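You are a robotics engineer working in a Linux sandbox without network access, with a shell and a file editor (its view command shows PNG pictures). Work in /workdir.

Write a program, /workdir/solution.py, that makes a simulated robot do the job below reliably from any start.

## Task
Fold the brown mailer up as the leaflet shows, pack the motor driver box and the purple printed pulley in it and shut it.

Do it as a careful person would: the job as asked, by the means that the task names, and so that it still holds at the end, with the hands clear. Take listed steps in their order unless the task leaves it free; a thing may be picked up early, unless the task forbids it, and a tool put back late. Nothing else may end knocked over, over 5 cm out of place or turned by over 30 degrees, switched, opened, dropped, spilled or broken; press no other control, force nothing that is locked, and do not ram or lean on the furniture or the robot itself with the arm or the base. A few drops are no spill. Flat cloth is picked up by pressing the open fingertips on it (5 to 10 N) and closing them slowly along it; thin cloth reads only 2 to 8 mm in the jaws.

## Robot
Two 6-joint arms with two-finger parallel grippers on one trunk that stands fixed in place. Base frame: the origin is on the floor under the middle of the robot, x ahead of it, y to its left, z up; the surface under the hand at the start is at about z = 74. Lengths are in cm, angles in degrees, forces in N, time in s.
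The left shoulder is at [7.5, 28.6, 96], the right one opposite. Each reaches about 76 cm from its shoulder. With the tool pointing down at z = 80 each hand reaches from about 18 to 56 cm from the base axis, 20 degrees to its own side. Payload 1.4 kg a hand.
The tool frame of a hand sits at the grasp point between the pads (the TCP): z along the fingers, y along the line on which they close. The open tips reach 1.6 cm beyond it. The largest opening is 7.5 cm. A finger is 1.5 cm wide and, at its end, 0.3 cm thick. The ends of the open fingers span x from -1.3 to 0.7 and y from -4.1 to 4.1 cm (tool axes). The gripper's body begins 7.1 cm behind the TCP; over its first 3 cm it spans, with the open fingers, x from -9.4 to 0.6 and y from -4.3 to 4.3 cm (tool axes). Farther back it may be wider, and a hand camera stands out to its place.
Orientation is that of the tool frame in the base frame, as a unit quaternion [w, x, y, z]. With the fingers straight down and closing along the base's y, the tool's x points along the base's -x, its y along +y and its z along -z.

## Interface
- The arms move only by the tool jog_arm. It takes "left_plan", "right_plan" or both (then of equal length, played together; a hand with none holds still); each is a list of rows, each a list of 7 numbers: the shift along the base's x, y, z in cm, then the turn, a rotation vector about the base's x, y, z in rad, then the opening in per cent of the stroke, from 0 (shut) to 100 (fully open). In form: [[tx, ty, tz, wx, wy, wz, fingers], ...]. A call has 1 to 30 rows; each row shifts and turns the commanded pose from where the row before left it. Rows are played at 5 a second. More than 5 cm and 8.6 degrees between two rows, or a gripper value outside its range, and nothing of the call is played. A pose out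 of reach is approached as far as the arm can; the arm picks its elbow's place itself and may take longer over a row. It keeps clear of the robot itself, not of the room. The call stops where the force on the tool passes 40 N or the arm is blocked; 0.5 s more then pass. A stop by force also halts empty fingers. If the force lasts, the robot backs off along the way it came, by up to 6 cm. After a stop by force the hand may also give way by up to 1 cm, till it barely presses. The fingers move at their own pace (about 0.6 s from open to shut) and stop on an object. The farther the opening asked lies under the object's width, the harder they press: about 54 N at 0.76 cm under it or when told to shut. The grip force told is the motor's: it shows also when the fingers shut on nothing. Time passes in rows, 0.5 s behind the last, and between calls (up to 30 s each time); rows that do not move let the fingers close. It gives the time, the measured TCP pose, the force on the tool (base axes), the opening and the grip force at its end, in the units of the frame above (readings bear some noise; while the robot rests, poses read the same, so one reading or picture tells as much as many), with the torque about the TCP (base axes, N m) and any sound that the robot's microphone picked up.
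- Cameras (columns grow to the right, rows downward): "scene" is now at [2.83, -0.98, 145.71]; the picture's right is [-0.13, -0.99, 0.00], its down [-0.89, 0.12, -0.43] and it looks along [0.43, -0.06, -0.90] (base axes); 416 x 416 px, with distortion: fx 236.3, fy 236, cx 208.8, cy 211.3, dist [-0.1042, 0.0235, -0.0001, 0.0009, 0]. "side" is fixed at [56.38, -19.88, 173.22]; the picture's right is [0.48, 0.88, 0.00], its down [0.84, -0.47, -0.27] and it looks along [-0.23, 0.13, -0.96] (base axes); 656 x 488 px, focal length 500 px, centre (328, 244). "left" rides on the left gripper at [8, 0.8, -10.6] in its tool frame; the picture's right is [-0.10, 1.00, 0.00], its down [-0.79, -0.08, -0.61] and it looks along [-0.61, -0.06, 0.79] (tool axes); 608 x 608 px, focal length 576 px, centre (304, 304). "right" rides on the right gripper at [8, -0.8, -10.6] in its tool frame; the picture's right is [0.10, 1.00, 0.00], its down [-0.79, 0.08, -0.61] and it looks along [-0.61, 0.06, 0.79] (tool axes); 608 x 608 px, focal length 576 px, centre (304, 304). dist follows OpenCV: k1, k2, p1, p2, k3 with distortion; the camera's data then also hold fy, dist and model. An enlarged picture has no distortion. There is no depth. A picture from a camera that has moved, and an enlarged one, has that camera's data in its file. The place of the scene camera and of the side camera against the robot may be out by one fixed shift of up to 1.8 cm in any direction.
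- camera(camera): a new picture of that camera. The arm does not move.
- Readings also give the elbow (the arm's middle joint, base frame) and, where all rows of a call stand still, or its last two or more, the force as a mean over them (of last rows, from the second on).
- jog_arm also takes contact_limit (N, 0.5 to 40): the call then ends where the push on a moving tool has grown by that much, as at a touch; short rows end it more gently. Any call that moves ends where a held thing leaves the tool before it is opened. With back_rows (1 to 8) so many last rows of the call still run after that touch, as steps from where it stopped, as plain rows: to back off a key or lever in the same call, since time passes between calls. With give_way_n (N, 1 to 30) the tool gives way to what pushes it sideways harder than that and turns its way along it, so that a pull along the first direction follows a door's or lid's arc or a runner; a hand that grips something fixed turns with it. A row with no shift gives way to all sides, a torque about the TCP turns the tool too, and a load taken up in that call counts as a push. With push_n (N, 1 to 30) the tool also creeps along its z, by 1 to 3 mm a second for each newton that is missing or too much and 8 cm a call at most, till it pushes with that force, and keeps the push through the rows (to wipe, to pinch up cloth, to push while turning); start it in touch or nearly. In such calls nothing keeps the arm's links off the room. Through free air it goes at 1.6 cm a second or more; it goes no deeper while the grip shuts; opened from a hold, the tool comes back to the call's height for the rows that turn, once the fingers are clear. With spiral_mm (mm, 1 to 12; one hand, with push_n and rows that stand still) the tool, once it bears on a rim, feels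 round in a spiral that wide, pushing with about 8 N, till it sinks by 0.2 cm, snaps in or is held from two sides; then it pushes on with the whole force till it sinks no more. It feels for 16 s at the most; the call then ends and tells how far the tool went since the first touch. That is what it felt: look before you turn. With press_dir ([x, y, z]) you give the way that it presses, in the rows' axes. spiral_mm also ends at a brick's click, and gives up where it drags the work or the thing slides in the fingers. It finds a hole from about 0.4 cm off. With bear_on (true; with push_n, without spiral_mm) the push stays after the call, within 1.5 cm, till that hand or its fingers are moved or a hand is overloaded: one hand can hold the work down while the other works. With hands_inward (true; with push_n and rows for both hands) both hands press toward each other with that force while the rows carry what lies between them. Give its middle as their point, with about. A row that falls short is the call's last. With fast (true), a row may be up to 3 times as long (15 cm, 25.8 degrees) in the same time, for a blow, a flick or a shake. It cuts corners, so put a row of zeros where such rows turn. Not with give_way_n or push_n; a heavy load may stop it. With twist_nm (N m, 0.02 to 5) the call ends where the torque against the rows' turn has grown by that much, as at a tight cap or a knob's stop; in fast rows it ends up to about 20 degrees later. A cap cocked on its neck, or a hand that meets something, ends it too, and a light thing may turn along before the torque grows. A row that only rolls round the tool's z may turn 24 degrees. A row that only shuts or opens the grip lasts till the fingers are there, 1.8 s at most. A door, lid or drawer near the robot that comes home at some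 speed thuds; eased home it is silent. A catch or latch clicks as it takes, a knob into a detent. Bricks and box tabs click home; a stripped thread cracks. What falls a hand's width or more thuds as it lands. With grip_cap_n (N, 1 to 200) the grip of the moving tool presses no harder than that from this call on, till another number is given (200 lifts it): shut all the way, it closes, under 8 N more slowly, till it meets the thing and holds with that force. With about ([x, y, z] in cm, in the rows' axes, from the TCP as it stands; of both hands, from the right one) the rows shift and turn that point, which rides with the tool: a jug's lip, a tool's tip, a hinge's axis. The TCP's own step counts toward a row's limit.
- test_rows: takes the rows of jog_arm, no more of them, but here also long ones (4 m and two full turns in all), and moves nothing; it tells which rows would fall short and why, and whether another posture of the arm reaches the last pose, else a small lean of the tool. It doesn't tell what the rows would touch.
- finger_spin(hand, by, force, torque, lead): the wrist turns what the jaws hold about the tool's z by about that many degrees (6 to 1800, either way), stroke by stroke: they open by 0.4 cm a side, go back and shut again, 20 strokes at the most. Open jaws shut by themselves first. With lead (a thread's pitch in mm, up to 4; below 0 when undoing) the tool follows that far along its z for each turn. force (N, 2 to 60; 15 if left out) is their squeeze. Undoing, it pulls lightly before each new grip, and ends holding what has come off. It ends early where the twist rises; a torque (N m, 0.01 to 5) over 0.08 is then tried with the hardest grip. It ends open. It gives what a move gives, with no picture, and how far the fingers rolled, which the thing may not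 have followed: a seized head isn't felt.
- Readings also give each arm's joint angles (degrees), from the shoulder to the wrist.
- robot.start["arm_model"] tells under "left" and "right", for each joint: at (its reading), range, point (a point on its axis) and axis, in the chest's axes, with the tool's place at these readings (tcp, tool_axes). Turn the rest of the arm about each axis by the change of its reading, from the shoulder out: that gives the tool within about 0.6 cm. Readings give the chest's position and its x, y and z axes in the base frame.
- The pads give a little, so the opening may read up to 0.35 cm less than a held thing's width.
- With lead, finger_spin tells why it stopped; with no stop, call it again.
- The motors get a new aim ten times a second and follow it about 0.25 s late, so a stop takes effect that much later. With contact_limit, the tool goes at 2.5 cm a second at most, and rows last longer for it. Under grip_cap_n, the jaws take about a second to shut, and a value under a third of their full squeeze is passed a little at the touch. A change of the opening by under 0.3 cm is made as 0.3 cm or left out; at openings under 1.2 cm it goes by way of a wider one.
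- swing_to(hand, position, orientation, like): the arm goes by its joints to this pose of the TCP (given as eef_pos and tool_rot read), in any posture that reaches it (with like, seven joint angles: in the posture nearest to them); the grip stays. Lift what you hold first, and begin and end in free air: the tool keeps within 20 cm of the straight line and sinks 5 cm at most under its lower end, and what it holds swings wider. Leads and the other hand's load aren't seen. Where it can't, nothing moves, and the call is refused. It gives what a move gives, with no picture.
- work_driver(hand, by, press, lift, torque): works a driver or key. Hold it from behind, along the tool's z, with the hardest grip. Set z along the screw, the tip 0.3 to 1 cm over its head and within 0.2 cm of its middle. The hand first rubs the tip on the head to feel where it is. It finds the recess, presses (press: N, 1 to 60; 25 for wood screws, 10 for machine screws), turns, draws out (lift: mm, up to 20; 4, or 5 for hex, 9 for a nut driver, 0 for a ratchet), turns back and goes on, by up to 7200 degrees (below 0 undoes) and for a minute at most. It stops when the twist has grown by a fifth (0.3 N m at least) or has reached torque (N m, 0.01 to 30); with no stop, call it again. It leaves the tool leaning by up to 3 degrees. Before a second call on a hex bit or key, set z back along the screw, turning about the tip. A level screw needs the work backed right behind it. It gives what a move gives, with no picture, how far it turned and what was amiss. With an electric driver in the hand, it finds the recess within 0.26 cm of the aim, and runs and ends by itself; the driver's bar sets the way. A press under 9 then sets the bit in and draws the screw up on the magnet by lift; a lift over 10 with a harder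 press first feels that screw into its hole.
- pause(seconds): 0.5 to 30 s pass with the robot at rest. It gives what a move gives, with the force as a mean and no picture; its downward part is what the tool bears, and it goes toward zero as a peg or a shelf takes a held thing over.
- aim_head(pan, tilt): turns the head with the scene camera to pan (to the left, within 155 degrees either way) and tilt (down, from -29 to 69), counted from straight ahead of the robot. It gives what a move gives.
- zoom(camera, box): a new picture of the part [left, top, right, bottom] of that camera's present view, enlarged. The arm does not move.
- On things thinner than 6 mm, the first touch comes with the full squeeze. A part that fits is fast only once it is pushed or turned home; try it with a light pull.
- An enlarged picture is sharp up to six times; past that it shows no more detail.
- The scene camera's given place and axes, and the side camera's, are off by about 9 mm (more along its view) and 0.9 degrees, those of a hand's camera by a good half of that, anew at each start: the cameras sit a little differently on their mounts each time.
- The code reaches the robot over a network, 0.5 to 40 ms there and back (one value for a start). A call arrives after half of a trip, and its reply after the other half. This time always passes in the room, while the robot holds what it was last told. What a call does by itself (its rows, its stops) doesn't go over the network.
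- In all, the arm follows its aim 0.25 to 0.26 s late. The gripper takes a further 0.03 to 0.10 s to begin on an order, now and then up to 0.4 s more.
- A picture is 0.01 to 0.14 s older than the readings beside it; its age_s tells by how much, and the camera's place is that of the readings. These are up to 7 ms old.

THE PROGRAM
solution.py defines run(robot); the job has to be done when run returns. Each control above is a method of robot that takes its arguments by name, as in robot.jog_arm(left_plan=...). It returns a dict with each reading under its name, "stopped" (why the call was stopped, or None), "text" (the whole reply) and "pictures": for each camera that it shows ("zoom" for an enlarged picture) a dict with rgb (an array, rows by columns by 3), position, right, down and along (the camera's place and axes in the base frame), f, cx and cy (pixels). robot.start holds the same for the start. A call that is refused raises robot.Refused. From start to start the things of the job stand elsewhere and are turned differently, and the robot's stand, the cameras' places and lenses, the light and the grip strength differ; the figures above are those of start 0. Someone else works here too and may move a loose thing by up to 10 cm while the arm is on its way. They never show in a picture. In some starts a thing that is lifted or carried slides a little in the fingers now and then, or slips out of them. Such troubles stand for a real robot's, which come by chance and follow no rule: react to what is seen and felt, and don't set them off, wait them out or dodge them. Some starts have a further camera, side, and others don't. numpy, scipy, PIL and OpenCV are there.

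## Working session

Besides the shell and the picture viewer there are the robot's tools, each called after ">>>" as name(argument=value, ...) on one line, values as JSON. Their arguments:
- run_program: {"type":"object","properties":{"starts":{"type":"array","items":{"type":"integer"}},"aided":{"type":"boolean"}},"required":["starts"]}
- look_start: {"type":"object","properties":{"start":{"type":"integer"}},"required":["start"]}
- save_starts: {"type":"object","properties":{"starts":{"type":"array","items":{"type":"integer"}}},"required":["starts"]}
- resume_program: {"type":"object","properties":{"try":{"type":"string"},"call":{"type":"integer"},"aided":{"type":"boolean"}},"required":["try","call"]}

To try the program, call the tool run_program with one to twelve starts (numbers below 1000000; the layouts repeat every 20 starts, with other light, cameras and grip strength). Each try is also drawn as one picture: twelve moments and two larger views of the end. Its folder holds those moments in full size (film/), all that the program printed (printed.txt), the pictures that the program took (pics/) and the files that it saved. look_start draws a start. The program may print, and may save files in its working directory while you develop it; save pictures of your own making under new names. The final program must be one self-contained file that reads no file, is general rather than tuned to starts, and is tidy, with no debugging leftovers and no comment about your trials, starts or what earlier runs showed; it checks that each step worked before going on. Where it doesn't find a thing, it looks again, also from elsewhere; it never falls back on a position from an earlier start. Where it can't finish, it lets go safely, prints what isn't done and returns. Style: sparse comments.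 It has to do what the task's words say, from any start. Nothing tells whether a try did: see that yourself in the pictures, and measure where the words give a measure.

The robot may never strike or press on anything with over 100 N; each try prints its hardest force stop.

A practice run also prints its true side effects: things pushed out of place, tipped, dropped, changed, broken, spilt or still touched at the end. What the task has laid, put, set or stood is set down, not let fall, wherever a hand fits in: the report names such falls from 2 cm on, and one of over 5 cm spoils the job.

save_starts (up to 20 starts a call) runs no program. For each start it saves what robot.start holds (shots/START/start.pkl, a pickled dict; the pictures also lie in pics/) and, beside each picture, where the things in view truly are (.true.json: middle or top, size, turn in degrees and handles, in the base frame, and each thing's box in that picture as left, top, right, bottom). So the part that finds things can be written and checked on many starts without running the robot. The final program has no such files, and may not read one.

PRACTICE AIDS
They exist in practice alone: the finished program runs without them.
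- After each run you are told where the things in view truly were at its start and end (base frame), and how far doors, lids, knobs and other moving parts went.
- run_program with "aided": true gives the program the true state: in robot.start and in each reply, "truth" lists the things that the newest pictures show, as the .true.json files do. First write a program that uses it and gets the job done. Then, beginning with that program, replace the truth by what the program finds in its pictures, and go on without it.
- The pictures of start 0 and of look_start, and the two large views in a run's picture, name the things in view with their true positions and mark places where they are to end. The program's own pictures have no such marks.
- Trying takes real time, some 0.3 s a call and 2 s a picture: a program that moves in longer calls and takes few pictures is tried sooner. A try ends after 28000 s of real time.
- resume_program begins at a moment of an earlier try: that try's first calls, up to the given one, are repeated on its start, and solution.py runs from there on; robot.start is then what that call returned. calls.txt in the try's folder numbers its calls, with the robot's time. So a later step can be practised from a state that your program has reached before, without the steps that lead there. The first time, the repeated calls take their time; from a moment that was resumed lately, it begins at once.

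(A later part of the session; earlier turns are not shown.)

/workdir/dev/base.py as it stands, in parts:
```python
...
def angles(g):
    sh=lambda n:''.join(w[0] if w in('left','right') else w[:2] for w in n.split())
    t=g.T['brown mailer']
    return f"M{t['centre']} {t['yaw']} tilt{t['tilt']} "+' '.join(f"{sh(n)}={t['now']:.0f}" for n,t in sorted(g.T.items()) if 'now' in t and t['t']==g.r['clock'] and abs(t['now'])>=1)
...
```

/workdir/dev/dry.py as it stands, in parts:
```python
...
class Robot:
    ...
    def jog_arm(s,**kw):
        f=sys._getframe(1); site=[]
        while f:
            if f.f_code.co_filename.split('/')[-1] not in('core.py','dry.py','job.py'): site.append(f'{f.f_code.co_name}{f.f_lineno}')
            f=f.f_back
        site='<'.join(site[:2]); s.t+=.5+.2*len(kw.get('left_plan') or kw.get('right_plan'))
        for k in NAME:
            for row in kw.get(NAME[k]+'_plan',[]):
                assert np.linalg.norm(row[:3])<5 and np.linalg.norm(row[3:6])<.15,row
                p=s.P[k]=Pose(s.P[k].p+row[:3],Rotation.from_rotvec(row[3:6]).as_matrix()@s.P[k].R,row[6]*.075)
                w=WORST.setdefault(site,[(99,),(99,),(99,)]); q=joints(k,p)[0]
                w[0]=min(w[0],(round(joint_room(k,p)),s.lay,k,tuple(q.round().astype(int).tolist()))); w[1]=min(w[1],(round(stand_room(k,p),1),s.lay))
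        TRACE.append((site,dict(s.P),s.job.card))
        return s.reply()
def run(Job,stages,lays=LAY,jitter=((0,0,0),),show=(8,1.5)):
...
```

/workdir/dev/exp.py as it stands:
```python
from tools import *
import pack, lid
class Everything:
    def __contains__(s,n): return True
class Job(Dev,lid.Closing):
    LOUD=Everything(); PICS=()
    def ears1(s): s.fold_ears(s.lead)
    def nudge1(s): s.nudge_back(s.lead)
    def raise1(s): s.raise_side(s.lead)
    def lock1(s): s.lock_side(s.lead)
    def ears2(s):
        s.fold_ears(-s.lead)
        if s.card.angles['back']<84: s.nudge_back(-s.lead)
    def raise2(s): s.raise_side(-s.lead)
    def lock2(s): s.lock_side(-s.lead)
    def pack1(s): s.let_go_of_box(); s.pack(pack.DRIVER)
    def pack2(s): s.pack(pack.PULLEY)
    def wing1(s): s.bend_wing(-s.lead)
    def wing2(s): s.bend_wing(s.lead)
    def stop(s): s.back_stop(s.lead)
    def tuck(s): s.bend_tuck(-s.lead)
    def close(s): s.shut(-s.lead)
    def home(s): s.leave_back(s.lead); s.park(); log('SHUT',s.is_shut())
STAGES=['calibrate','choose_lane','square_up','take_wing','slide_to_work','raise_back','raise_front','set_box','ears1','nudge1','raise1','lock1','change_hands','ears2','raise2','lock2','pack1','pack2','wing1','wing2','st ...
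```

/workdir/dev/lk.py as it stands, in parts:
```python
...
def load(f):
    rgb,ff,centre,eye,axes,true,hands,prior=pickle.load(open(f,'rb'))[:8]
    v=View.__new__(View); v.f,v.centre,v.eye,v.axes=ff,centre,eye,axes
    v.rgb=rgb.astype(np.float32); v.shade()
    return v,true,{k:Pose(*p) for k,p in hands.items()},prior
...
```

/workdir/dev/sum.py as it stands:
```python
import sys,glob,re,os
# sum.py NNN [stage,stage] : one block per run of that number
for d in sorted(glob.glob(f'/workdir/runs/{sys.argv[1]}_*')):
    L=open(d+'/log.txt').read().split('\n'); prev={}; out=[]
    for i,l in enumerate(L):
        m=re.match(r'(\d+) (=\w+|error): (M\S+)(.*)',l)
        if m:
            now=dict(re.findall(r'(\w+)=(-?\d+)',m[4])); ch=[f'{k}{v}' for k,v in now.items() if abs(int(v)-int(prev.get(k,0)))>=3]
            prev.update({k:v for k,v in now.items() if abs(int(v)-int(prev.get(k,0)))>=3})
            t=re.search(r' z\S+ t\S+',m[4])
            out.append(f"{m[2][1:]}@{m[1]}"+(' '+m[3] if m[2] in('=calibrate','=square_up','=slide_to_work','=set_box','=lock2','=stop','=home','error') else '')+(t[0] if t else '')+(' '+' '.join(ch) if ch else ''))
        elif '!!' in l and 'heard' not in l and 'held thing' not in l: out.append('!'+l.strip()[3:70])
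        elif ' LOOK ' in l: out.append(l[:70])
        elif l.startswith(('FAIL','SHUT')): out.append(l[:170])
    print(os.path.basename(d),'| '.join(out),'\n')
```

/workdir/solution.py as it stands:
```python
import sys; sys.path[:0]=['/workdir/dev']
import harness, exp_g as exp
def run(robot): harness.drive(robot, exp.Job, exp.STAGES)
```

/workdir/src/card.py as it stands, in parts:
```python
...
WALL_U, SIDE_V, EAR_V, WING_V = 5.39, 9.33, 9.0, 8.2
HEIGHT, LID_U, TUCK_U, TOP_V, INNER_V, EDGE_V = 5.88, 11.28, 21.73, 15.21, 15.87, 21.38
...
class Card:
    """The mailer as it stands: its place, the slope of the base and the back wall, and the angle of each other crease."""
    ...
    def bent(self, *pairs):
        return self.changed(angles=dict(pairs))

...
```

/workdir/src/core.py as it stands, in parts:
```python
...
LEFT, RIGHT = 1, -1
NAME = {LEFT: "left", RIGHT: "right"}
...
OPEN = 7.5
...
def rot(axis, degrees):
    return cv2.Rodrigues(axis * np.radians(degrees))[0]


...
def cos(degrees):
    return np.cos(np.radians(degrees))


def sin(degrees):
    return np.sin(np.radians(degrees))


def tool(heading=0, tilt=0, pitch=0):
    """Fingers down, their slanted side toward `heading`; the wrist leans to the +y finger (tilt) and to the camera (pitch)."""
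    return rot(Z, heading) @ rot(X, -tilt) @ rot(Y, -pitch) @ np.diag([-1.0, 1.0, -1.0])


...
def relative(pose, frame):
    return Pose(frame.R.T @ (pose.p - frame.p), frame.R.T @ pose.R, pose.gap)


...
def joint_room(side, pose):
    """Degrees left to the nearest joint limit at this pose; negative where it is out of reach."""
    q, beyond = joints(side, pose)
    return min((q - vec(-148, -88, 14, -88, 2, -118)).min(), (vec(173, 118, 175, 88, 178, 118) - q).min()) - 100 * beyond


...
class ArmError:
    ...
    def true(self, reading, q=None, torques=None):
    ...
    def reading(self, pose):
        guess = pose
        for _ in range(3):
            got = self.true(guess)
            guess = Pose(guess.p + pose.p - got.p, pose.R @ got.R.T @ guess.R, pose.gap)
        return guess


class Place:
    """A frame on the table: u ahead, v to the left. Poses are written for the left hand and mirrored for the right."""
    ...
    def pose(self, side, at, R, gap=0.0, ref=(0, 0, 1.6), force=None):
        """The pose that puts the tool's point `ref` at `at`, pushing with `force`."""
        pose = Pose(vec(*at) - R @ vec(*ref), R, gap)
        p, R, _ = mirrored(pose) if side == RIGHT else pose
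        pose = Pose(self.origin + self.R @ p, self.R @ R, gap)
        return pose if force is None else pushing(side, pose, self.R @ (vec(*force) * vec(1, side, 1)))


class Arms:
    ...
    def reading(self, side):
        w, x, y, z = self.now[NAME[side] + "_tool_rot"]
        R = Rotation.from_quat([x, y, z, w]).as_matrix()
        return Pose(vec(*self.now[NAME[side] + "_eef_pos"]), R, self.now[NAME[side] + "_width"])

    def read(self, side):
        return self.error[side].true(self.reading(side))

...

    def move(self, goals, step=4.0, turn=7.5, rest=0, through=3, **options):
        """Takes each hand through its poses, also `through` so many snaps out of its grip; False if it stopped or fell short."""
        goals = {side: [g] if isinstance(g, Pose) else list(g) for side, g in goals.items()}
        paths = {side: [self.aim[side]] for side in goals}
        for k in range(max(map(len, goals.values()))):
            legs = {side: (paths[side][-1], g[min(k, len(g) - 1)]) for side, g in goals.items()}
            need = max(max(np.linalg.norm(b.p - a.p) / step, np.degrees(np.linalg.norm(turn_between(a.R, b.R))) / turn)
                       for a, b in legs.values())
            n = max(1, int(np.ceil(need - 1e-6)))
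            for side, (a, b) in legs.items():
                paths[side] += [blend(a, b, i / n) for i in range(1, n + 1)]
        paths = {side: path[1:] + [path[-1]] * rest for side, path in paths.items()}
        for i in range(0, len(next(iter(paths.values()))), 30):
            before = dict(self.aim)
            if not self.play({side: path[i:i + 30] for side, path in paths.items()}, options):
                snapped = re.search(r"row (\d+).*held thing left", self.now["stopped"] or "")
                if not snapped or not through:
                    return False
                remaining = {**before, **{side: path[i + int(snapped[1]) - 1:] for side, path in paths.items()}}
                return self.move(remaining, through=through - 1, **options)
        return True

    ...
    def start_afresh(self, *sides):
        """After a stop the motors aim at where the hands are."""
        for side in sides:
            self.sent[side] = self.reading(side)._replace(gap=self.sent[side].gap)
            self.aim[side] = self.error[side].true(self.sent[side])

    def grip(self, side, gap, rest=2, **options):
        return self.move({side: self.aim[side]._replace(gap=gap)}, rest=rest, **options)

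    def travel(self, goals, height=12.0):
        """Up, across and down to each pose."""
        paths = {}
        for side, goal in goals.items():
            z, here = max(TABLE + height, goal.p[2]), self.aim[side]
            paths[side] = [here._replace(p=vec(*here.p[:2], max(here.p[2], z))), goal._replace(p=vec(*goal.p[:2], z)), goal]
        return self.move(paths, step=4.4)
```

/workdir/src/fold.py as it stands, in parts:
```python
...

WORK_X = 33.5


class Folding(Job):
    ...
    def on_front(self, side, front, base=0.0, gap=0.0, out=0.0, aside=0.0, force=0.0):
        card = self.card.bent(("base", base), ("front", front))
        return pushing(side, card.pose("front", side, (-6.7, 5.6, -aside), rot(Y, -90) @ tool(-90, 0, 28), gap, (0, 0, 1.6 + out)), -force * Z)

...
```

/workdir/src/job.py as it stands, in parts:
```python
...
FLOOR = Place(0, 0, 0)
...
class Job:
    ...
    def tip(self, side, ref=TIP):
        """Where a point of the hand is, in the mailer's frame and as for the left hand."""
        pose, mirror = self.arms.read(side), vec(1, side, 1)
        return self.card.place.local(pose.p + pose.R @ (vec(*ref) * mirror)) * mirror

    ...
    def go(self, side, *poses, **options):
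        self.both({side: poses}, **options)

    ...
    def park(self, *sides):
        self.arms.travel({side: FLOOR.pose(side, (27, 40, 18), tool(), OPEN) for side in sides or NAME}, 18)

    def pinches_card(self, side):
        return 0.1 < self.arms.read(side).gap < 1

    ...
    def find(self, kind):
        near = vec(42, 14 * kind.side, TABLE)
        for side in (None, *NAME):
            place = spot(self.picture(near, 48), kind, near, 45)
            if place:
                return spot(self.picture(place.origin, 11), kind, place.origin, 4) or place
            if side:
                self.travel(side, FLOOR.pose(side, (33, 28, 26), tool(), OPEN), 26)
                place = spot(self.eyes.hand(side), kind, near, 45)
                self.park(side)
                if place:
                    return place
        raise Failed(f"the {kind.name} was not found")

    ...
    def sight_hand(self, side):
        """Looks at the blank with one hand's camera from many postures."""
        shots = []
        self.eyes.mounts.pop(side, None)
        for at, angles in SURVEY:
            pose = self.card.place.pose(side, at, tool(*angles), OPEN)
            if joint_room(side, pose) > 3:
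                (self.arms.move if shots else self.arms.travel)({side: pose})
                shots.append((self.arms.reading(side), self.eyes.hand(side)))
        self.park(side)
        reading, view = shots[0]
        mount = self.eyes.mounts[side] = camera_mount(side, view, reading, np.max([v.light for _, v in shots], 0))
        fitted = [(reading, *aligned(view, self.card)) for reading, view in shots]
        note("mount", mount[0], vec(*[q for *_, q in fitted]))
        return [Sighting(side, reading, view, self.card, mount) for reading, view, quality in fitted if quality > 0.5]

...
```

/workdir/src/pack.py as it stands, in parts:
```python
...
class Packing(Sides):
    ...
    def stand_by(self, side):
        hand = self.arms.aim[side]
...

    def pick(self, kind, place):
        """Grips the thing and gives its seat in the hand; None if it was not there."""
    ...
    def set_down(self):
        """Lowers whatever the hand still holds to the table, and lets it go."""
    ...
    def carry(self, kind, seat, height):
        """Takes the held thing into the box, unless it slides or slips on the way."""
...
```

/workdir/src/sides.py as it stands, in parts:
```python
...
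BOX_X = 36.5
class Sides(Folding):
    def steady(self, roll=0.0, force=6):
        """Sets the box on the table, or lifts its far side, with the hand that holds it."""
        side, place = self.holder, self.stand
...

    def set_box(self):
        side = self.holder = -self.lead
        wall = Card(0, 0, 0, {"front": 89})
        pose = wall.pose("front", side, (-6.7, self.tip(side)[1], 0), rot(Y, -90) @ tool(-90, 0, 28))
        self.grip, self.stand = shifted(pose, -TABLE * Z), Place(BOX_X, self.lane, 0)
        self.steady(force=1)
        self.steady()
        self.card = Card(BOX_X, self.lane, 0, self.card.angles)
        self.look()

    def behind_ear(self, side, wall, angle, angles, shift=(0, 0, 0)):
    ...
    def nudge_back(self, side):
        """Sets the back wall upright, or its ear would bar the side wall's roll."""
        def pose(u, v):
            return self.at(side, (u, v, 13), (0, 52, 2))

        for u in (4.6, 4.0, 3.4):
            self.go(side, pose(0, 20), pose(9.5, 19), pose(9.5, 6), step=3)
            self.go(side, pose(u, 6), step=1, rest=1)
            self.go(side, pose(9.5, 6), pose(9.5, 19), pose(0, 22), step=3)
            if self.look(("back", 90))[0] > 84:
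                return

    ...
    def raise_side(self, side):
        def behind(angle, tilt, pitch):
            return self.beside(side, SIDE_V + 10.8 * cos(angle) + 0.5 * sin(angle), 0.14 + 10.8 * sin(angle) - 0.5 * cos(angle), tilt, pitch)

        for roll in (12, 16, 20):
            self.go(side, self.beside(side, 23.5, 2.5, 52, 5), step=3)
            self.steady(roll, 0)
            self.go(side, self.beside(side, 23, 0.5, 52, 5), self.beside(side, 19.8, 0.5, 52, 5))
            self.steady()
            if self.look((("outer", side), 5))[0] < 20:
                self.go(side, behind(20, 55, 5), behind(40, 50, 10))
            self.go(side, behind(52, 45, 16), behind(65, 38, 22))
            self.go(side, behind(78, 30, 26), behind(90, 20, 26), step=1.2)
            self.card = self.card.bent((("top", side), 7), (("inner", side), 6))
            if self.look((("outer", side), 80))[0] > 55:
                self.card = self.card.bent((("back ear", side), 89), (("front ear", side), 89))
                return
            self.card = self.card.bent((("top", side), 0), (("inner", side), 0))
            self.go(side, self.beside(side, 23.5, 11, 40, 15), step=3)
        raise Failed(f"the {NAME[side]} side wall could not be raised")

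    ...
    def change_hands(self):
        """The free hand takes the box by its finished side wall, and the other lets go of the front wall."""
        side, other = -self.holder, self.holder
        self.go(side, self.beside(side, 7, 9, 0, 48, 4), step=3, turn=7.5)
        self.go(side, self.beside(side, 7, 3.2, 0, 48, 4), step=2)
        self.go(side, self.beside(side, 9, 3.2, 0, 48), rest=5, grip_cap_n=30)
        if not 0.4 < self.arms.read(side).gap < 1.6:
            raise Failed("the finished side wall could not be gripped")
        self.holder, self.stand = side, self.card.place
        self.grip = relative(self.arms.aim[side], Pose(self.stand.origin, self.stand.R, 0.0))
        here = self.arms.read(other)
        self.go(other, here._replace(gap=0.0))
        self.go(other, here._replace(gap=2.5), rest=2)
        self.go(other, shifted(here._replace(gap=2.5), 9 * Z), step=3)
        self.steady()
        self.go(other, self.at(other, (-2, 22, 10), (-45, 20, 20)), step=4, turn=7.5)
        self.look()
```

```bash
cd /workdir; cat > dev/ed.py <<'E'
def sub(p,*pairs):
    p='/workdir/src/'+p; s=open(p).read()
    for a,b in pairs:
        assert a in s,(p,a); s=s.replace(a,b)
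    open(p,'w').write(s)
def block(p,a,b=None):
    s=open('/workdir/src/'+p).read(); i=s.index(a); return s[i:s.index(b,i) if b else None]
E
cd dev; python3 - <<'E'
from ed import *
sub('core.py',('through=3,','through=8,'),
('''    def grip(self, side, gap''','''    def swing(self, side, pose):
        """Goes to a pose by the joints, into the posture that the arm had at the start."""
        p, R, _ = self.error[side].reading(pose)
        self.now = self.robot.swing_to(hand=NAME[side], position=p.tolist(), orientation=np.roll(Rotation.from_matrix(R).as_quat(), 1).tolist(),
                                       like=list(self.robot.start[NAME[side] + "_joint angles"]))
        self.start_afresh(*NAME)

    def grip(self, side, gap'''))
sub('job.py',(block('job.py','        self.arms.travel({side: FLOOR','\n    def pinches'),'''        goals = {side: FLOOR.pose(side, (27, 40, 18), tool(), OPEN) for side in sides or NAME}
        if not self.arms.travel(goals, 14):
            for side, goal in goals.items():
                if not self.arms.move({side: goal}):
                    self.arms.swing(side, goal)
'''),
('''        shots = []
''','''        shots, (x, y, _) = [], self.card.place.origin
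        place = Place(min(x, 34), y, np.clip(self.card.place.yaw, -15, 15))
'''),('pose = self.card.place.pose(side, at, tool(*angles), OPEN)\n            if joint_room(side, pose) > 3','pose = place.pose(side, at, tool(*angles), OPEN)\n            if joint_room(side, pose) > 5'),
('(33, 28, 26), tool(), OPEN), 26)','(32, 28, 21), tool(), OPEN), 18)'))
sub('fold.py',('WORK_X = 33.5\n','WORK_X = 33.5\nFRONT_GRIP = rot(Y, -90) @ tool(-90, 0, 35)\n'),
('(-6.7, 5.6, -aside), rot(Y, -90) @ tool(-90, 0, 28), gap','(-7.4, 5.9, -aside), FRONT_GRIP, gap'))
sub('sides.py',('(-6.7, self.tip(side)[1], 0), rot(Y, -90) @ tool(-90, 0, 28))','(-7.0, self.tip(side)[1], 0), FRONT_GRIP)'),
('(12, 16, 20)','(12, 14, 16)'),
('''            self.go(side, pose(0, 20), pose(9.5, 19), pose(9.5, 6), step=3)
''','''            back, lid = self.card.angles["back"], self.card.angles["lid"]
            behind = WALL_U + HEIGHT * cos(back) + 7.3 * cos(back + lid) / sin(back + lid) + 2.6
            self.go(side, pose(0, 20), pose(behind, 19), pose(behind, 6), step=3)
'''),('pose(9.5, 6), pose(9.5, 19), pose(0, 22)','pose(behind, 6), pose(behind, 19), pose(0, 22)'))
E
sed -n '30,60p' dry.py; cat dry_lid.py
```

```text
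                w[0]=min(w[0],(round(joint_room(k,p)),s.lay,k,tuple(q.round().astype(int).tolist()))); w[1]=min(w[1],(round(stand_room(k,p),1),s.lay))
        TRACE.append((site,dict(s.P),s.job.card))
        return s.reply()
def run(Job,stages,lays=LAY,jitter=((0,0,0),),show=(8,1.5)):
    for lay in lays:
        for dx,dy,dw in jitter:
            x,y,w,lane=LAY[lay]; r=Robot(); r.lay=lay; j=r.job=Job(r); j.card=C.Card(x+dx,y+dy,w+dw); j.lane=lane
            for st in stages: getattr(j,st)() if isinstance(st,str) else getattr(j,st[0])(*st[1:])
    print('time',round(r.t))
    for k,w in WORST.items():
        if w[0][0]<show[0] or w[1][0]<show[1]: print(k,'joint',w[0],'stand',float(w[1][0]),w[1][1])

def apart(least=2.5,every=1):
    import geo; from scipy.spatial import cKDTree
    W={}
    for site,P,card in TRACE[::every]:
        if np.linalg.norm(P[1].p-P[-1].p)>30: continue
        C={k:np.vstack(list(geo.clouds(k,round(p.gap)).values()))[::3]@p.R.T+p.p for k,p in P.items()}
        W[site]=min(W.get(site,99),cKDTree(C[1]).query(C[-1])[0].min())
    print('apart',{k:round(float(d),1) for k,d in W.items() if d<least})
import sys; sys.path[:0]=['/workdir/dev']
from dry import *
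import dry, lid, geo
class J(lid.Closing):
    def look(s,*a,**k): pass
    def init(s):
        s.lead=a=LEFT
        A={'back':89.5,'front':89.5}
        for k in NAME: A.update({('outer',k):90,('top',k):80,('inner',k):99,('front ear',k):90,('back ear',k):90})
        s.card=s.card.changed(angles=A); s.arms.move({k:s.at(k,(-3,22,11),(0,0,26)) for k in NAME})
    def wings(s):
        a=s.lead; s.hold_front(a); s.crease_wing(-a); s.squeeze_wing(-a); s.leave_front(a); s.hold_front(-a); s.crease_wing(a); s.squeeze_wing(a); s.leave_front(-a)
    def all(s):
        a=s.lead; s.back_stop(a); s.crease_tuck(-a); s.card=s.card.bent(('lid',2),('tuck',36)); s.fold_tuck(-a); s.press_home(-a); s.leave_back(a)
for x in (33,35,37,39):
  for y in (-4,0,4,8):
    dry.WORST.clear(); dry.TRACE.clear()
    lays={i:(x,y,w,1) for i,w in enumerate((-4,4))}; dry.LAY.update(lays)
    import io,contextlib
    with contextlib.redirect_stdout(io.StringIO()): run(J,['init','wings','all'],lays=lays,show=(4,1))
    g={}
    for k,w in dry.WORST.items():
        n=k.split('<')[0].rstrip('0123456789'); g[n]=np.minimum(g.get(n,(99,99)),(w[0][0],w[1][0]))
    print(x,y,{n:tuple(v.tolist()) for n,v in g.items() if v[0]<8 or v[1]<1.5})
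```

```bash
cd /workdir/dev; cat > dry_all.py <<'E'
import sys; sys.path[:0]=['/workdir/dev']
from dry import *
import dry, lid, pack, exp, json
builtins.note=lambda *a:None
class J(lid.Closing):
    def look(s,*w): s.card=s.card.bent(*w); s.arms.clicks+=1; return [a for _,a in w]
    def pinches_card(s,side): return True
    def holds(s,k): return True
    def pry_wing(s,h): s.arms.read=s.arms.read; return True
    def init(s): s.lead=LEFT if s.lane>0 else RIGHT; s.items={}
    def change_hands(s):
        g=s.arms.read; s.arms.read=lambda k:g(k)._replace(gap=.8); super().change_hands(); del s.arms.read
    def pack(s,kind):
        T=json.load(open(f'/workdir/shots/{s.robot.lay}/pics/000_scene.true.json')); T=T if isinstance(T,list) else T['things']
        t=[t for t in T if t['name']==kind.name][0]; P=Place(*t['centre'][:2],t['yaw']); pack.spot=lambda *a:P; s.eyes.hand=lambda k:None; s.seat_in_hand=lambda k:k.ahead
        s.carry(kind,s.pick(kind,P),2.5); s.set_down(); s.stand_by(kind.side)
for n,f in vars(exp.Job).items():
    if callable(f): setattr(J,n,f)
run(J,['init']+exp.STAGES[2:-1],jitter=((0,0,0),),show=(5,1.0))
E
sed -i "s/not in('core.py','dry.py','job.py')/not in('core.py','dry.py','job.py','dry_all.py','exp.py')/" dry.py; OMP_NUM_THREADS=1 python3 dry_all.py 2>&1 | tail -30 | cut -c1-150
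```

```text
time 400
steady12<raise_side79 joint (13, 0, -1, (25, 15, 162, -46, 101, 26)) stand 0.7 0
steady12<raise_side81 joint (14, 0, -1, (27, 15, 161, -42, 104, 25)) stand 0.3 0
steady12<change_hands161 joint (17, 0, -1, (34, 16, 158, -31, 113, 24)) stand 0.3 0
```

```bash
cd /workdir/dev; python3 - <<'E'
from ed import *
sub('sides.py',('''        self.holder, self.stand = side, self.card.place
        self.grip = relative(self.arms.aim[side], Pose(self.stand.origin, self.stand.R, 0.0))
''','''        self.holder, self.stand = side, Place(BOX_X + 1.3, self.lane, 0)
        self.grip = relative(self.arms.aim[side], Pose(self.card.place.origin, self.card.place.R, 0.0))
'''),
('''        self.steady()
        self.go(other, self.at(other, (-2, 22, 10), (-45, 20, 20)), step=4, turn=7.5)
        self.look()
''','''        self.go(other, self.at(other, (-2, 22, 10), (-45, 20, 20)), step=4, turn=7.5)
        self.settle()
'''),
('''        self.steady(force=1)
        self.steady()
        self.card = Card(BOX_X, self.lane, 0, self.card.angles)
        self.look()
''','''        self.settle()
'''),
('''    def set_box(self):''','''    def settle(self):
        self.steady(force=1)
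        self.steady()
        self.card = Card(*self.stand.origin[:2], 0, self.card.angles)
        self.look()

    def set_box(self):'''))
E
OMP_NUM_THREADS=1 python3 dry_all.py 2>&1 | tail -30 | cut -c1-150; cd ..; sed -i 's/exp_g as exp/exp/' solution.py
```

```text
time 401
```

>>> run_program(starts=[12,14,18,3], aided=true)

```text
start 12: the program ran to its end; ended at 246 s after 161 calls; force stops 0; side effects: none; picture: runs/080_start12/film.png
truly, at the start (base frame, cm): brown mailer middle [40.8, 1.6, 74.1], turned -110.0 degrees; motor driver box middle [51.8, 31.0, 74.9], turned 36.0 degrees; brown mailer inside top [41.1, 1.5, 74.3], turned -110.0 degrees; purple printed pulley middle [54.3, -26.8, 74.8], turned -155.0 degrees; brown mailer right front ear middle [29.2, -6.3, 74.1], turned to -0.0 degrees (shut 90.0, open 0.0); brown mailer right wall top middle [35.5, -13.0, 74.1], turned to 0.0 degrees (shut 90.0, open 0.0); brown mailer right outer wall middle [36.6, -9.9, 74.1], turned to -0.0 degrees (shut 90.0, open 0.0); brown mailer right inner wall middle [34.4, -16.1, 74.1], turned to 0.0 degrees (shut 90.0, open 0.0); brown mailer right back ear middle [44.6, -11.8, 74.1], turned to 0.0 degrees (shut 90.0, open 0.0); brown mailer left front ear middle [36.9, 15.1, 74.1], turned to -0.0 degrees (shut 90.0, open 0.0); brown mailer front wall middle [32.9, 4.5, 74.1], turned to 0.0 degrees (shut 90.0, open 0.0); brown mailer left outer wall middle [44.9, 13.2, 74.1], turned to -0.0 degrees (shut 90.0, open 0.0); brown mailer back wall middle [48.6, -1.2, 74.1], turned to -0.0 degrees (shut 90.0, open 0.0); brown mailer left wall top middle [46.0, 16.3, 74.1], turned to 0.0 degrees (shut 90.0, open 0.0); brown mailer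 left inner wall middle [47.1, 19.3, 74.1], turned to 0.0 degrees (shut 90.0, open 0.0); brown mailer right lid wing middle [52.9, -13.7, 74.1], turned to 0.0 degrees (shut 90.0, open 0.0)
truly, at the end (base frame, cm): brown mailer middle [31.0, 3.4, 74.2], turned -98.0 degrees; motor driver box middle [51.8, 31.0, 74.9], turned 36.0 degrees; brown mailer inside top [31.4, 3.3, 74.3], turned -98.0 degrees; purple printed pulley middle [54.3, -26.8, 74.8], turned -155.0 degrees; brown mailer right lid wing middle [46.0, -9.2, 74.2], turned to 0.2 degrees (shut 90.0, open 0.0); brown mailer lid middle [47.4, 1.1, 74.2], turned to 0.0 degrees (shut 90.0, open 0.0); brown mailer left lid wing middle [48.8, 10.7, 75.7], turned to 47.0 degrees (shut 90.0, open 0.0); brown mailer back wall middle [39.3, 2.2, 74.2], turned to -0.0 degrees (shut 90.0, open 0.0); brown mailer tuck flap middle [55.1, 0.0, 74.2], turned to 0.1 degrees (shut 90.0, open 0.0); brown mailer right back ear middle [37.6, -9.0, 74.2], turned to 0.1 degrees (shut 90.0, open 0.0); brown mailer left back ear middle [40.7, 13.5, 74.2], turned to 0.0 degrees (shut 90.0, open 0.0); brown mailer right outer wall middle [29.3, -8.8, 74.2], turned to 0.0 degrees (shut 90.0, open 0.0); brown mailer left wall top middle [33.1, 18.8, 74.2], turned to 0.1 degrees (shut 90.0, open 0.0); brown mailer left inner wall middle [33.6, 22.0, 74.2], turned to -0.0 degrees (shut 90.0, open 0.0); brown mailer left outer wall middle [32.7, 15.6, 74.2], turned to 0.0 degrees (shut 90.0, open 0.0); brown mailer right wall top middle [28.9, -12.1, 74.2], turned to 0.1 degrees (shut 90.0, open 0.0)
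truly, parts that move: brown mailer right front ear turns from 90 (shut) to 0 (open) degrees: -0 at the start, -0 to -0 on the way, 0 at the end; brown mailer right wall top turns from 90 (shut) to 0 (open) degrees: 0 at the start, 0 to 0.1 on the way, 0.1 at the end; brown mailer right outer wall turns from 90 (shut) to 0 (open) degrees: -0 at the start, -0 to -0 on the way, 0 at the end; brown mailer right inner wall turns from 90 (shut) to 0 (open) degrees: 0 at the start, 0 to 0 on the way, -0 at the end; brown mailer right back ear turns from 90 (shut) to 0 (open) degrees: 0 at the start, 0 to 0.1 on the way, 0.1 at the end; brown mailer left front ear turns from 90 (shut) to 0 (open) degrees: -0 at the start, -0 to -0 on the way, 0 at the end; brown mailer front wall turns from 90 (shut) to 0 (open) degrees: 0 at the start, 0 to 0 on the way, 0 at the end; brown mailer left outer wall turns from 90 (shut) to 0 (open) degrees: -0 at the start, -0 to -0 on the way, 0 at the end

start 14: the program ran to its end; ended at 575 s after 412 calls; force stops 0; side effects: none; picture: runs/080_start14/film.png
truly, at the start (base frame, cm): brown mailer middle [39.6, 1.4, 74.1], turned -73.0 degrees; motor driver box middle [48.8, 35.6, 74.9], turned -36.0 degrees; brown mailer inside top [39.9, 1.5, 74.3], turned -73.0 degrees; purple printed pulley middle [54.1, -23.8, 74.8], turned -164.0 degrees; teal t-shirt middle [66.9, -42.0, 77.5], its own corners (two of the hem, then the upper outer ends) [[58.8, -41.6, 74.2], [66.4, -39.8, 74.1], [68.5, -51.9, 74.1], [60.8, -34.7, 74.3]], the middle of its top edge [76.1, -47.3, 74.2], 17% lying open; brown mailer left inner wall middle [34.1, 19.4, 74.1], turned to 0.0 degrees (shut 90.0, open 0.0); brown mailer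 right inner wall middle [45.0, -16.7, 74.1], turned to 0.0 degrees (shut 90.0, open 0.0); brown mailer left wall top middle [35.1, 16.3, 74.1], turned to 0.0 degrees (shut 90.0, open 0.0); brown mailer right wall top middle [44.0, -13.6, 74.1], turned to 0.0 degrees (shut 90.0, open 0.0); brown mailer right front ear middle [35.0, -11.9, 74.1], turned to -0.0 degrees (shut 90.0, open 0.0); brown mailer left outer wall middle [36.0, 13.1, 74.1], turned to -0.0 degrees (shut 90.0, open 0.0)
truly, at the end (base frame, cm): brown mailer middle [34.2, 1.2, 74.1], turned -90.0 degrees; motor driver box middle [35.4, 4.5, 75.2], turned 1.0 degrees; brown mailer inside top [34.6, 1.2, 74.3], turned -90.0 degrees; purple printed pulley middle [35.0, -2.3, 75.1], turned -164.0 degrees; brown mailer left wall top middle [34.2, 10.2, 80.1], turned to 80.3 degrees (shut 90.0, open 0.0); brown mailer left front ear middle [31.1, 10.2, 77.0], turned to 89.5 degrees (shut 90.0, open 0.0); brown mailer left outer wall middle [34.2, 10.5, 77.1], turned to 89.6 degrees (shut 90.0, open 0.0); brown mailer right wall top middle [34.3, -7.9, 80.1], turned to 79.9 degrees (shut 90.0, open 0.0); brown mailer left inner wall middle [34.2, 9.8, 77.3], turned to 98.9 degrees (shut 90.0, open 0.0); brown mailer left lid wing middle [34.3, 9.4, 77.7], turned to 89.0 degrees (shut 90.0, open 0.0); brown mailer right front ear middle [31.2, -7.9, 77.0], turned to 89.5 degrees (shut 90.0, open 0.0); brown mailer right outer wall middle [34.3, -8.2, 77.1], turned to 89.6 degrees (shut 90.0, open 0.0); brown mailer left back ear middle [37.1, 10.2, 76.9], turned to 89.5 degrees (shut 90.0, open 0.0); brown mailer right inner wall middle [34.3, -7.5, 77.3], turned to 99.3 degrees (shut 90.0, open 0.0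); brown mailer right lid wing middle [34.4, -7.0, 77.7], turned to 89.9 degrees (shut 90.0, open 0.0); brown mailer right back ear middle [37.3, -7.8, 76.9], turned to 89.5 degrees (shut 90.0, open 0.0)
truly, parts that move: brown mailer left inner wall turns from 90 (shut) to 0 (open) degrees: 0 at the start, 0 to 111.7 on the way, 98.9 at the end; brown mailer right inner wall turns from 90 (shut) to 0 (open) degrees: 0 at the start, 0 to 110.1 on the way, 99.3 at the end; brown mailer left wall top turns from 90 (shut) to 0 (open) degrees: 0 at the start, 0 to 98.8 on the way, 80.3 at the end; brown mailer right wall top turns from 90 (shut) to 0 (open) degrees: 0 at the start, -0.1 to 99.5 on the way, 79.9 at the end; brown mailer right front ear turns from 90 (shut) to 0 (open) degrees: -0 at the start, -0 to 165.2 on the way, 89.5 at the end; brown mailer left outer wall turns from 90 (shut) to 0 (open) degrees: -0 at the start, -0.2 to 90.4 on the way, 89.6 at the end; brown mailer left front ear turns from 90 (shut) to 0 (open) degrees: -0 at the start, -0 to 162.2 on the way, 89.5 at the end; brown mailer left back ear turns from 90 (shut) to 0 (open) degrees: 0 at the start, -59.2 to 158.2 on the way, 89.5 at the end

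start 18: the program ran to its end; ended at 514 s after 376 calls; force stops 0; side effects: none; picture: runs/080_start18/film.png
truly, at the start (base frame, cm): brown mailer middle [32.0, -2.1, 74.1], turned -119.0 degrees; motor driver box middle [41.3, 27.0, 74.9], turned -141.0 degrees; brown mailer inside top [32.3, -2.3, 74.3], turned -119.0 degrees; purple printed pulley middle [44.2, -35.9, 74.8], turned -170.0 degrees; brown mailer left front ear middle [30.4, 11.8, 74.1], turned to -0.0 degrees (shut 90.0, open 0.0); brown mailer right back ear middle [33.6, -16.0, 74.1], turned to 0.0 degrees (shut 90.0, open 0.0); brown mailer right lid wing middle [41.4, -19.3, 74.1], turned to 0.0 degrees (shut 90.0, open 0.0); brown mailer left outer wall middle [38.0, 8.6, 74.1], turned to -0.0 degrees (shut 90.0, open 0.0); brown mailer left wall top middle [39.6, 11.5, 74.1], turned to 0.0 degrees (shut 90.0, open 0.0); brown mailer left inner wall middle [41.2, 14.3, 74.1], turned to 0.0 degrees (shut 90.0, open 0.0); brown mailer right outer wall middle [25.9, -12.8, 74.1], turned to -0.0 degrees (shut 90.0, open 0.0); brown mailer back wall middle [39.3, -6.2, 74.1], turned to -0.0 degrees (shut 90.0, open 0.0); brown mailer right wall top middle [24.3, -15.7, 74.1], turned to 0.0 degrees (shut 90.0, open 0.0); brown mailer front wall middle [24.7, 2.0, 74.1], turned to 0.0 degrees (shut 90.0, open 0.0); brown mailer lid middle [46.4, -10.2, 74.1], turned to -0.0 degrees (shut 90.0, open 0.0); brown mailer right inner wall middle [22.8, -18.5, 74.1], turned to 0.0 degrees (shut 90.0, open 0.0)
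truly, at the end (base frame, cm): brown mailer middle [38.4, -4.7, 74.1], turned -90.0 degrees; motor driver box middle [38.4, 12.8, 74.9], turned 179.0 degrees; brown mailer inside top [38.8, -4.7, 74.3], turned -90.0 degrees; purple printed pulley middle [44.2, -35.9, 74.8], turned -170.0 degrees; brown mailer right lid wing middle [43.8, -15.1, 85.3], turned to 0.5 degrees (shut 90.0, open 0.0); brown mailer left lid wing middle [43.9, 5.6, 85.3], turned to 0.1 degrees (shut 90.0, open 0.0); brown mailer right wall top middle [38.4, -13.7, 80.1], turned to 79.1 degrees (shut 90.0, open 0.0); brown mailer left wall top middle [38.4, 4.3, 80.1], turned to 81.0 degrees (shut 90.0, open 0.0); brown mailer right outer wall middle [38.4, -14.1, 77.1], turned to 89.7 degrees (shut 90.0, open 0.0); brown mailer right front ear middle [35.3, -13.7, 77.0], turned to 89.5 degrees (shut 90.0, open 0.0); brown mailer left front ear middle [35.3, 4.3, 77.0], turned to 89.5 degrees (shut 90.0, open 0.0); brown mailer left outer wall middle [38.4, 4.6, 77.1], turned to 89.6 degrees (shut 90.0, open 0.0); brown mailer right inner wall middle [38.4, -13.4, 77.3], turned to 100.6 degrees (shut 90.0, open 0.0); brown mailer left inner wall middle [38.4, 3.9, 77.3], turned to 98.2 degrees (shut 90.0, open 0.0); brown mailer right back ear middle [41.4, -13.7, 77.0], turned to 89.5 degrees (shut 90.0, open 0.0); brown mailer left back ear middle [41.5, 4.3, 77.0], turned to 89.5 degrees (shut 90.0, open 0.0)
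truly, parts that move: brown mailer left front ear turns from 90 (shut) to 0 (open) degrees: -0 at the start, -0 to 160.9 on the way, 89.5 at the end; brown mailer right back ear turns from 90 (shut) to 0 (open) degrees: 0 at the start, -50 to 157.3 on the way, 89.5 at the end; brown mailer right lid wing turns from 90 (shut) to 0 (open) degrees: 0 at the start, -20.2 to 48 on the way, 0.5 at the end; brown mailer left outer wall turns from 90 (shut) to 0 (open) degrees: -0 at the start, -0 to 90.5 on the way, 89.6 at the end; brown mailer left wall top turns from 90 (shut) to 0 (open) degrees: 0 at the start, -0.2 to 99.6 on the way, 81 at the end; brown mailer left inner wall turns from 90 (shut) to 0 (open) degrees: 0 at the start, 0 to 106.7 on the way, 98.2 at the end; brown mailer right outer wall turns from 90 (shut) to 0 (open) degrees: -0 at the start, -0.2 to 90.5 on the way, 89.7 at the end; brown mailer back wall turns from 90 (shut) to 0 (open) degrees: -0 at the start, -0 to 155.5 on the way, 89.3 at the end

start 3: the program ran to its end; ended at 326 s after 222 calls; force stops 0; side effects: post box front is still touched; picture: runs/080_start3/film.png
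truly, at the start (base frame, cm): brown mailer middle [30.6, 7.0, 74.1], turned -103.0 degrees; motor driver box middle [47.5, 45.5, 74.9], turned 92.0 degrees; brown mailer inside top [31.0, 6.9, 74.3], turned -103.0 degrees; purple printed pulley middle [45.7, -17.6, 74.8], turned 167.0 degrees; teal t-shirt middle [56.9, -37.0, 77.5], its own corners (two of the hem, then the upper outer ends) [[48.8, -36.6, 74.2], [56.4, -34.7, 74.1], [58.5, -46.9, 74.1], [50.8, -29.7, 74.3]], the middle of its top edge [66.1, -42.3, 74.2], 17% lying open; brown mailer left inner wall middle [34.9, 25.3, 74.1], turned to 0.0 degrees (shut 90.0, open 0.0); brown mailer left front ear middle [25.2, 20.0, 74.1], turned to -0.0 degrees (shut 90.0, open 0.0); brown mailer left wall top middle [34.2, 22.2, 74.1], turned to 0.0 degrees (shut 90.0, open 0.0); napkin middle [54.6, 58.8, 76.2], its own corners [[44.9, 60.8, 75.0], [49.1, 50.5, 74.1], [51.6, 51.9, 74.1], [65.3, 68.3, 74.1]], 23% lying open; brown mailer right inner wall middle [26.2, -11.3, 74.1], turned to 0.0 degrees (shut 90.0, open 0.0); brown mailer left outer wall middle [33.4, 19.0, 74.1], turned to -0.0 degrees (shut 90.0, open 0.0); brown mailer right wall top middle [27.0, -8.1, 74.1], turned to 0.0 degrees (shut 90.0, open 0.0); brown mailer right lid wing middle [44.3, -6.9, 74.1], turned to 0.0 degrees (shut 90.0, open 0.0); brown mailer right back ear middle [36.0, -5.9, 74.1], turned to 0.0 degrees (shut 90.0, open 0.0)
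truly, at the end (base frame, cm): brown mailer middle [38.1, 7.6, 74.1], turned -91.0 degrees; motor driver box middle [47.5, 45.5, 74.9], turned 92.0 degrees; brown mailer inside top [38.5, 7.6, 74.3], turned -91.0 degrees; purple printed pulley middle [45.7, -17.6, 74.8], turned 167.0 degrees; brown mailer right front ear middle [32.4, -3.6, 77.0], turned to 1.3 degrees (shut 90.0, open 0.0); brown mailer left inner wall middle [38.4, 17.9, 80.4], turned to 62.8 degrees (shut 90.0, open 0.0); brown mailer front wall middle [32.6, 7.7, 77.1], turned to 86.2 degrees (shut 90.0, open 0.0); brown mailer left front ear middle [35.1, 16.9, 77.1], turned to 83.7 degrees (shut 90.0, open 0.0); brown mailer left wall top middle [38.4, 20.7, 79.0], turned to 45.8 degrees (shut 90.0, open 0.0); brown mailer right outer wall middle [37.9, -4.7, 74.2], turned to 0.5 degrees (shut 90.0, open 0.0); brown mailer left outer wall middle [38.4, 18.8, 76.4], turned to 50.2 degrees (shut 90.0, open 0.0); brown mailer left lid wing middle [44.5, 17.8, 85.3], turned to 0.2 degrees (shut 90.0, open 0.0); brown mailer left back ear middle [41.6, 16.8, 77.1], turned to 83.5 degrees (shut 90.0, open 0.0); brown mailer right wall top middle [37.8, -8.0, 74.2], turned to 1.2 degrees (shut 90.0, open 0.0); brown mailer right back ear middle [44.2, -3.8, 76.9], turned to -18.9 degrees (shut 90.0, open 0.0); brown mailer back wall middle [43.7, 7.5, 77.1], turned to 86.6 degrees (shut 90.0, open 0.0)
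truly, parts that move: brown mailer left inner wall turns from 90 (shut) to 0 (open) degrees: 0 at the start, 0 to 112.5 on the way, 62.8 at the end; brown mailer left front ear turns from 90 (shut) to 0 (open) degrees: -0 at the start, -0 to 161.7 on the way, 83.7 at the end; brown mailer left wall top turns from 90 (shut) to 0 (open) degrees: 0 at the start, 0 to 96.1 on the way, 45.8 at the end; brown mailer right inner wall turns from 90 (shut) to 0 (open) degrees: 0 at the start, 0 to 1.3 on the way, 0.2 at the end; brown mailer left outer wall turns from 90 (shut) to 0 (open) degrees: -0 at the start, -0.2 to 90.4 on the way, 50.2 at the end; brown mailer right wall top turns from 90 (shut) to 0 (open) degrees: 0 at the start, -0.2 to 4.7 on the way, 1.2 at the end; brown mailer right lid wing turns from 90 (shut) to 0 (open) degrees: 0 at the start, 0 to 0.1 on the way, 0.1 at the end; brown mailer right back ear turns from 90 (shut) to 0 (open) degrees: 0 at the start, -60.1 to 0.1 on the way, -18.9 at the end
```

```bash
cd /workdir; python3 dev/sum.py 080
```

```text
080_start12 calibrate@53 M40.8,1.6,-20| choose_lane@60| square_up@73 M31.1,3.4,-8| FAIL take_wing106 Failed("the lid's wing could not be lifted") 

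080_start14 calibrate@55 M39.6,1.4,17| choose_lane@62| square_up@87 M30.3,4.9,4| take_wing@108 Lwing48| slide_to_work@118 M34.1,4.5,3 back28 Lwing24| raise_back@138 back92 Lbe-34 Rbe-34| raise_front@156 back84 front87 Lbe-25 Rbe-18| set_box@160 M37.1,5.2,1| ears1@178 back80 Lbe81 Lfe84| nudge1@183 back92| raise1@193 back86 front90 Lbe88 Lfe89 Linner6 Louter82 Ltop7| lock1@210 Linner98 Louter90 Ltop81| change_hands@221| ears2@239 Rbe80 Rfe85| raise2@249 Rbe88 Rfe89 Rinner6 Router81 Rtop7| lock2@262 M38.1,5.9,0 Rinner99 Router90 Rtop80| pack1@293 back89| pack2@322| wing1@345 Rwing90| wing2@368 Lwing88| stop@374 M34.0,1.0,1| tuck@383 tuck38| close@407 lid92 tuck88| SHUT True| home@412 M34.2,1.2,0 

080_start18 calibrate@57 M32.0,-2.1,-29| choose_lane@64| square_up@89 M29.7,-4.3,-5| take_wing@110 Rwing48| slide_to_work@120 M35.1,-3.2,-3 back28 Rwing24| raise_back@140 back90 Lbe-28 Rbe-28| raise_front@158 back84 front87 Lbe-16 Rbe-20| set_box@162 M37.5,-3.9,-1| ears1@180 back77 Rbe80 Rfe84| nudge1@185 back90| raise1@195 back84 Rbe88 Rfe89 Rinner6 Router82 Rtop7| lock1@232 back88 Rinner99 Router90 Rtop80| change_hands@243| ears2@261 Lbe81 Lfe83| raise2@271 Lbe88 Lfe88 Linner6 Louter78 Ltop7| lock2@296 M38.6,-4.8,-1 Linner98 Louter90 Ltop81| FAIL pack116 pack112 Failed('the motor driver box could not be put in the mailer') 

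080_start3 calibrate@55 M30.6,7.0,-13| choose_lane@62| square_up@75 M29.6,8.0,-4| take_wing@98 Lwing47| slide_to_work@108 M33.4,7.3,1 back27 Lwing23| raise_back@128 back92 Lbe-34 Rbe-34| raise_front@146 back85 front88 Lbe-22 Rbe-19| set_box@150 M36.7,8.1,2| ears1@168 back81 Lbe79 Lfe84| nudge1@173 back92| raise1@183 back84 Lbe88 Lfe88 Linner6 Louter80 Ltop7| FAIL lock110 lock_side148 Failed("the left side wall's tabs did not lock") 
```

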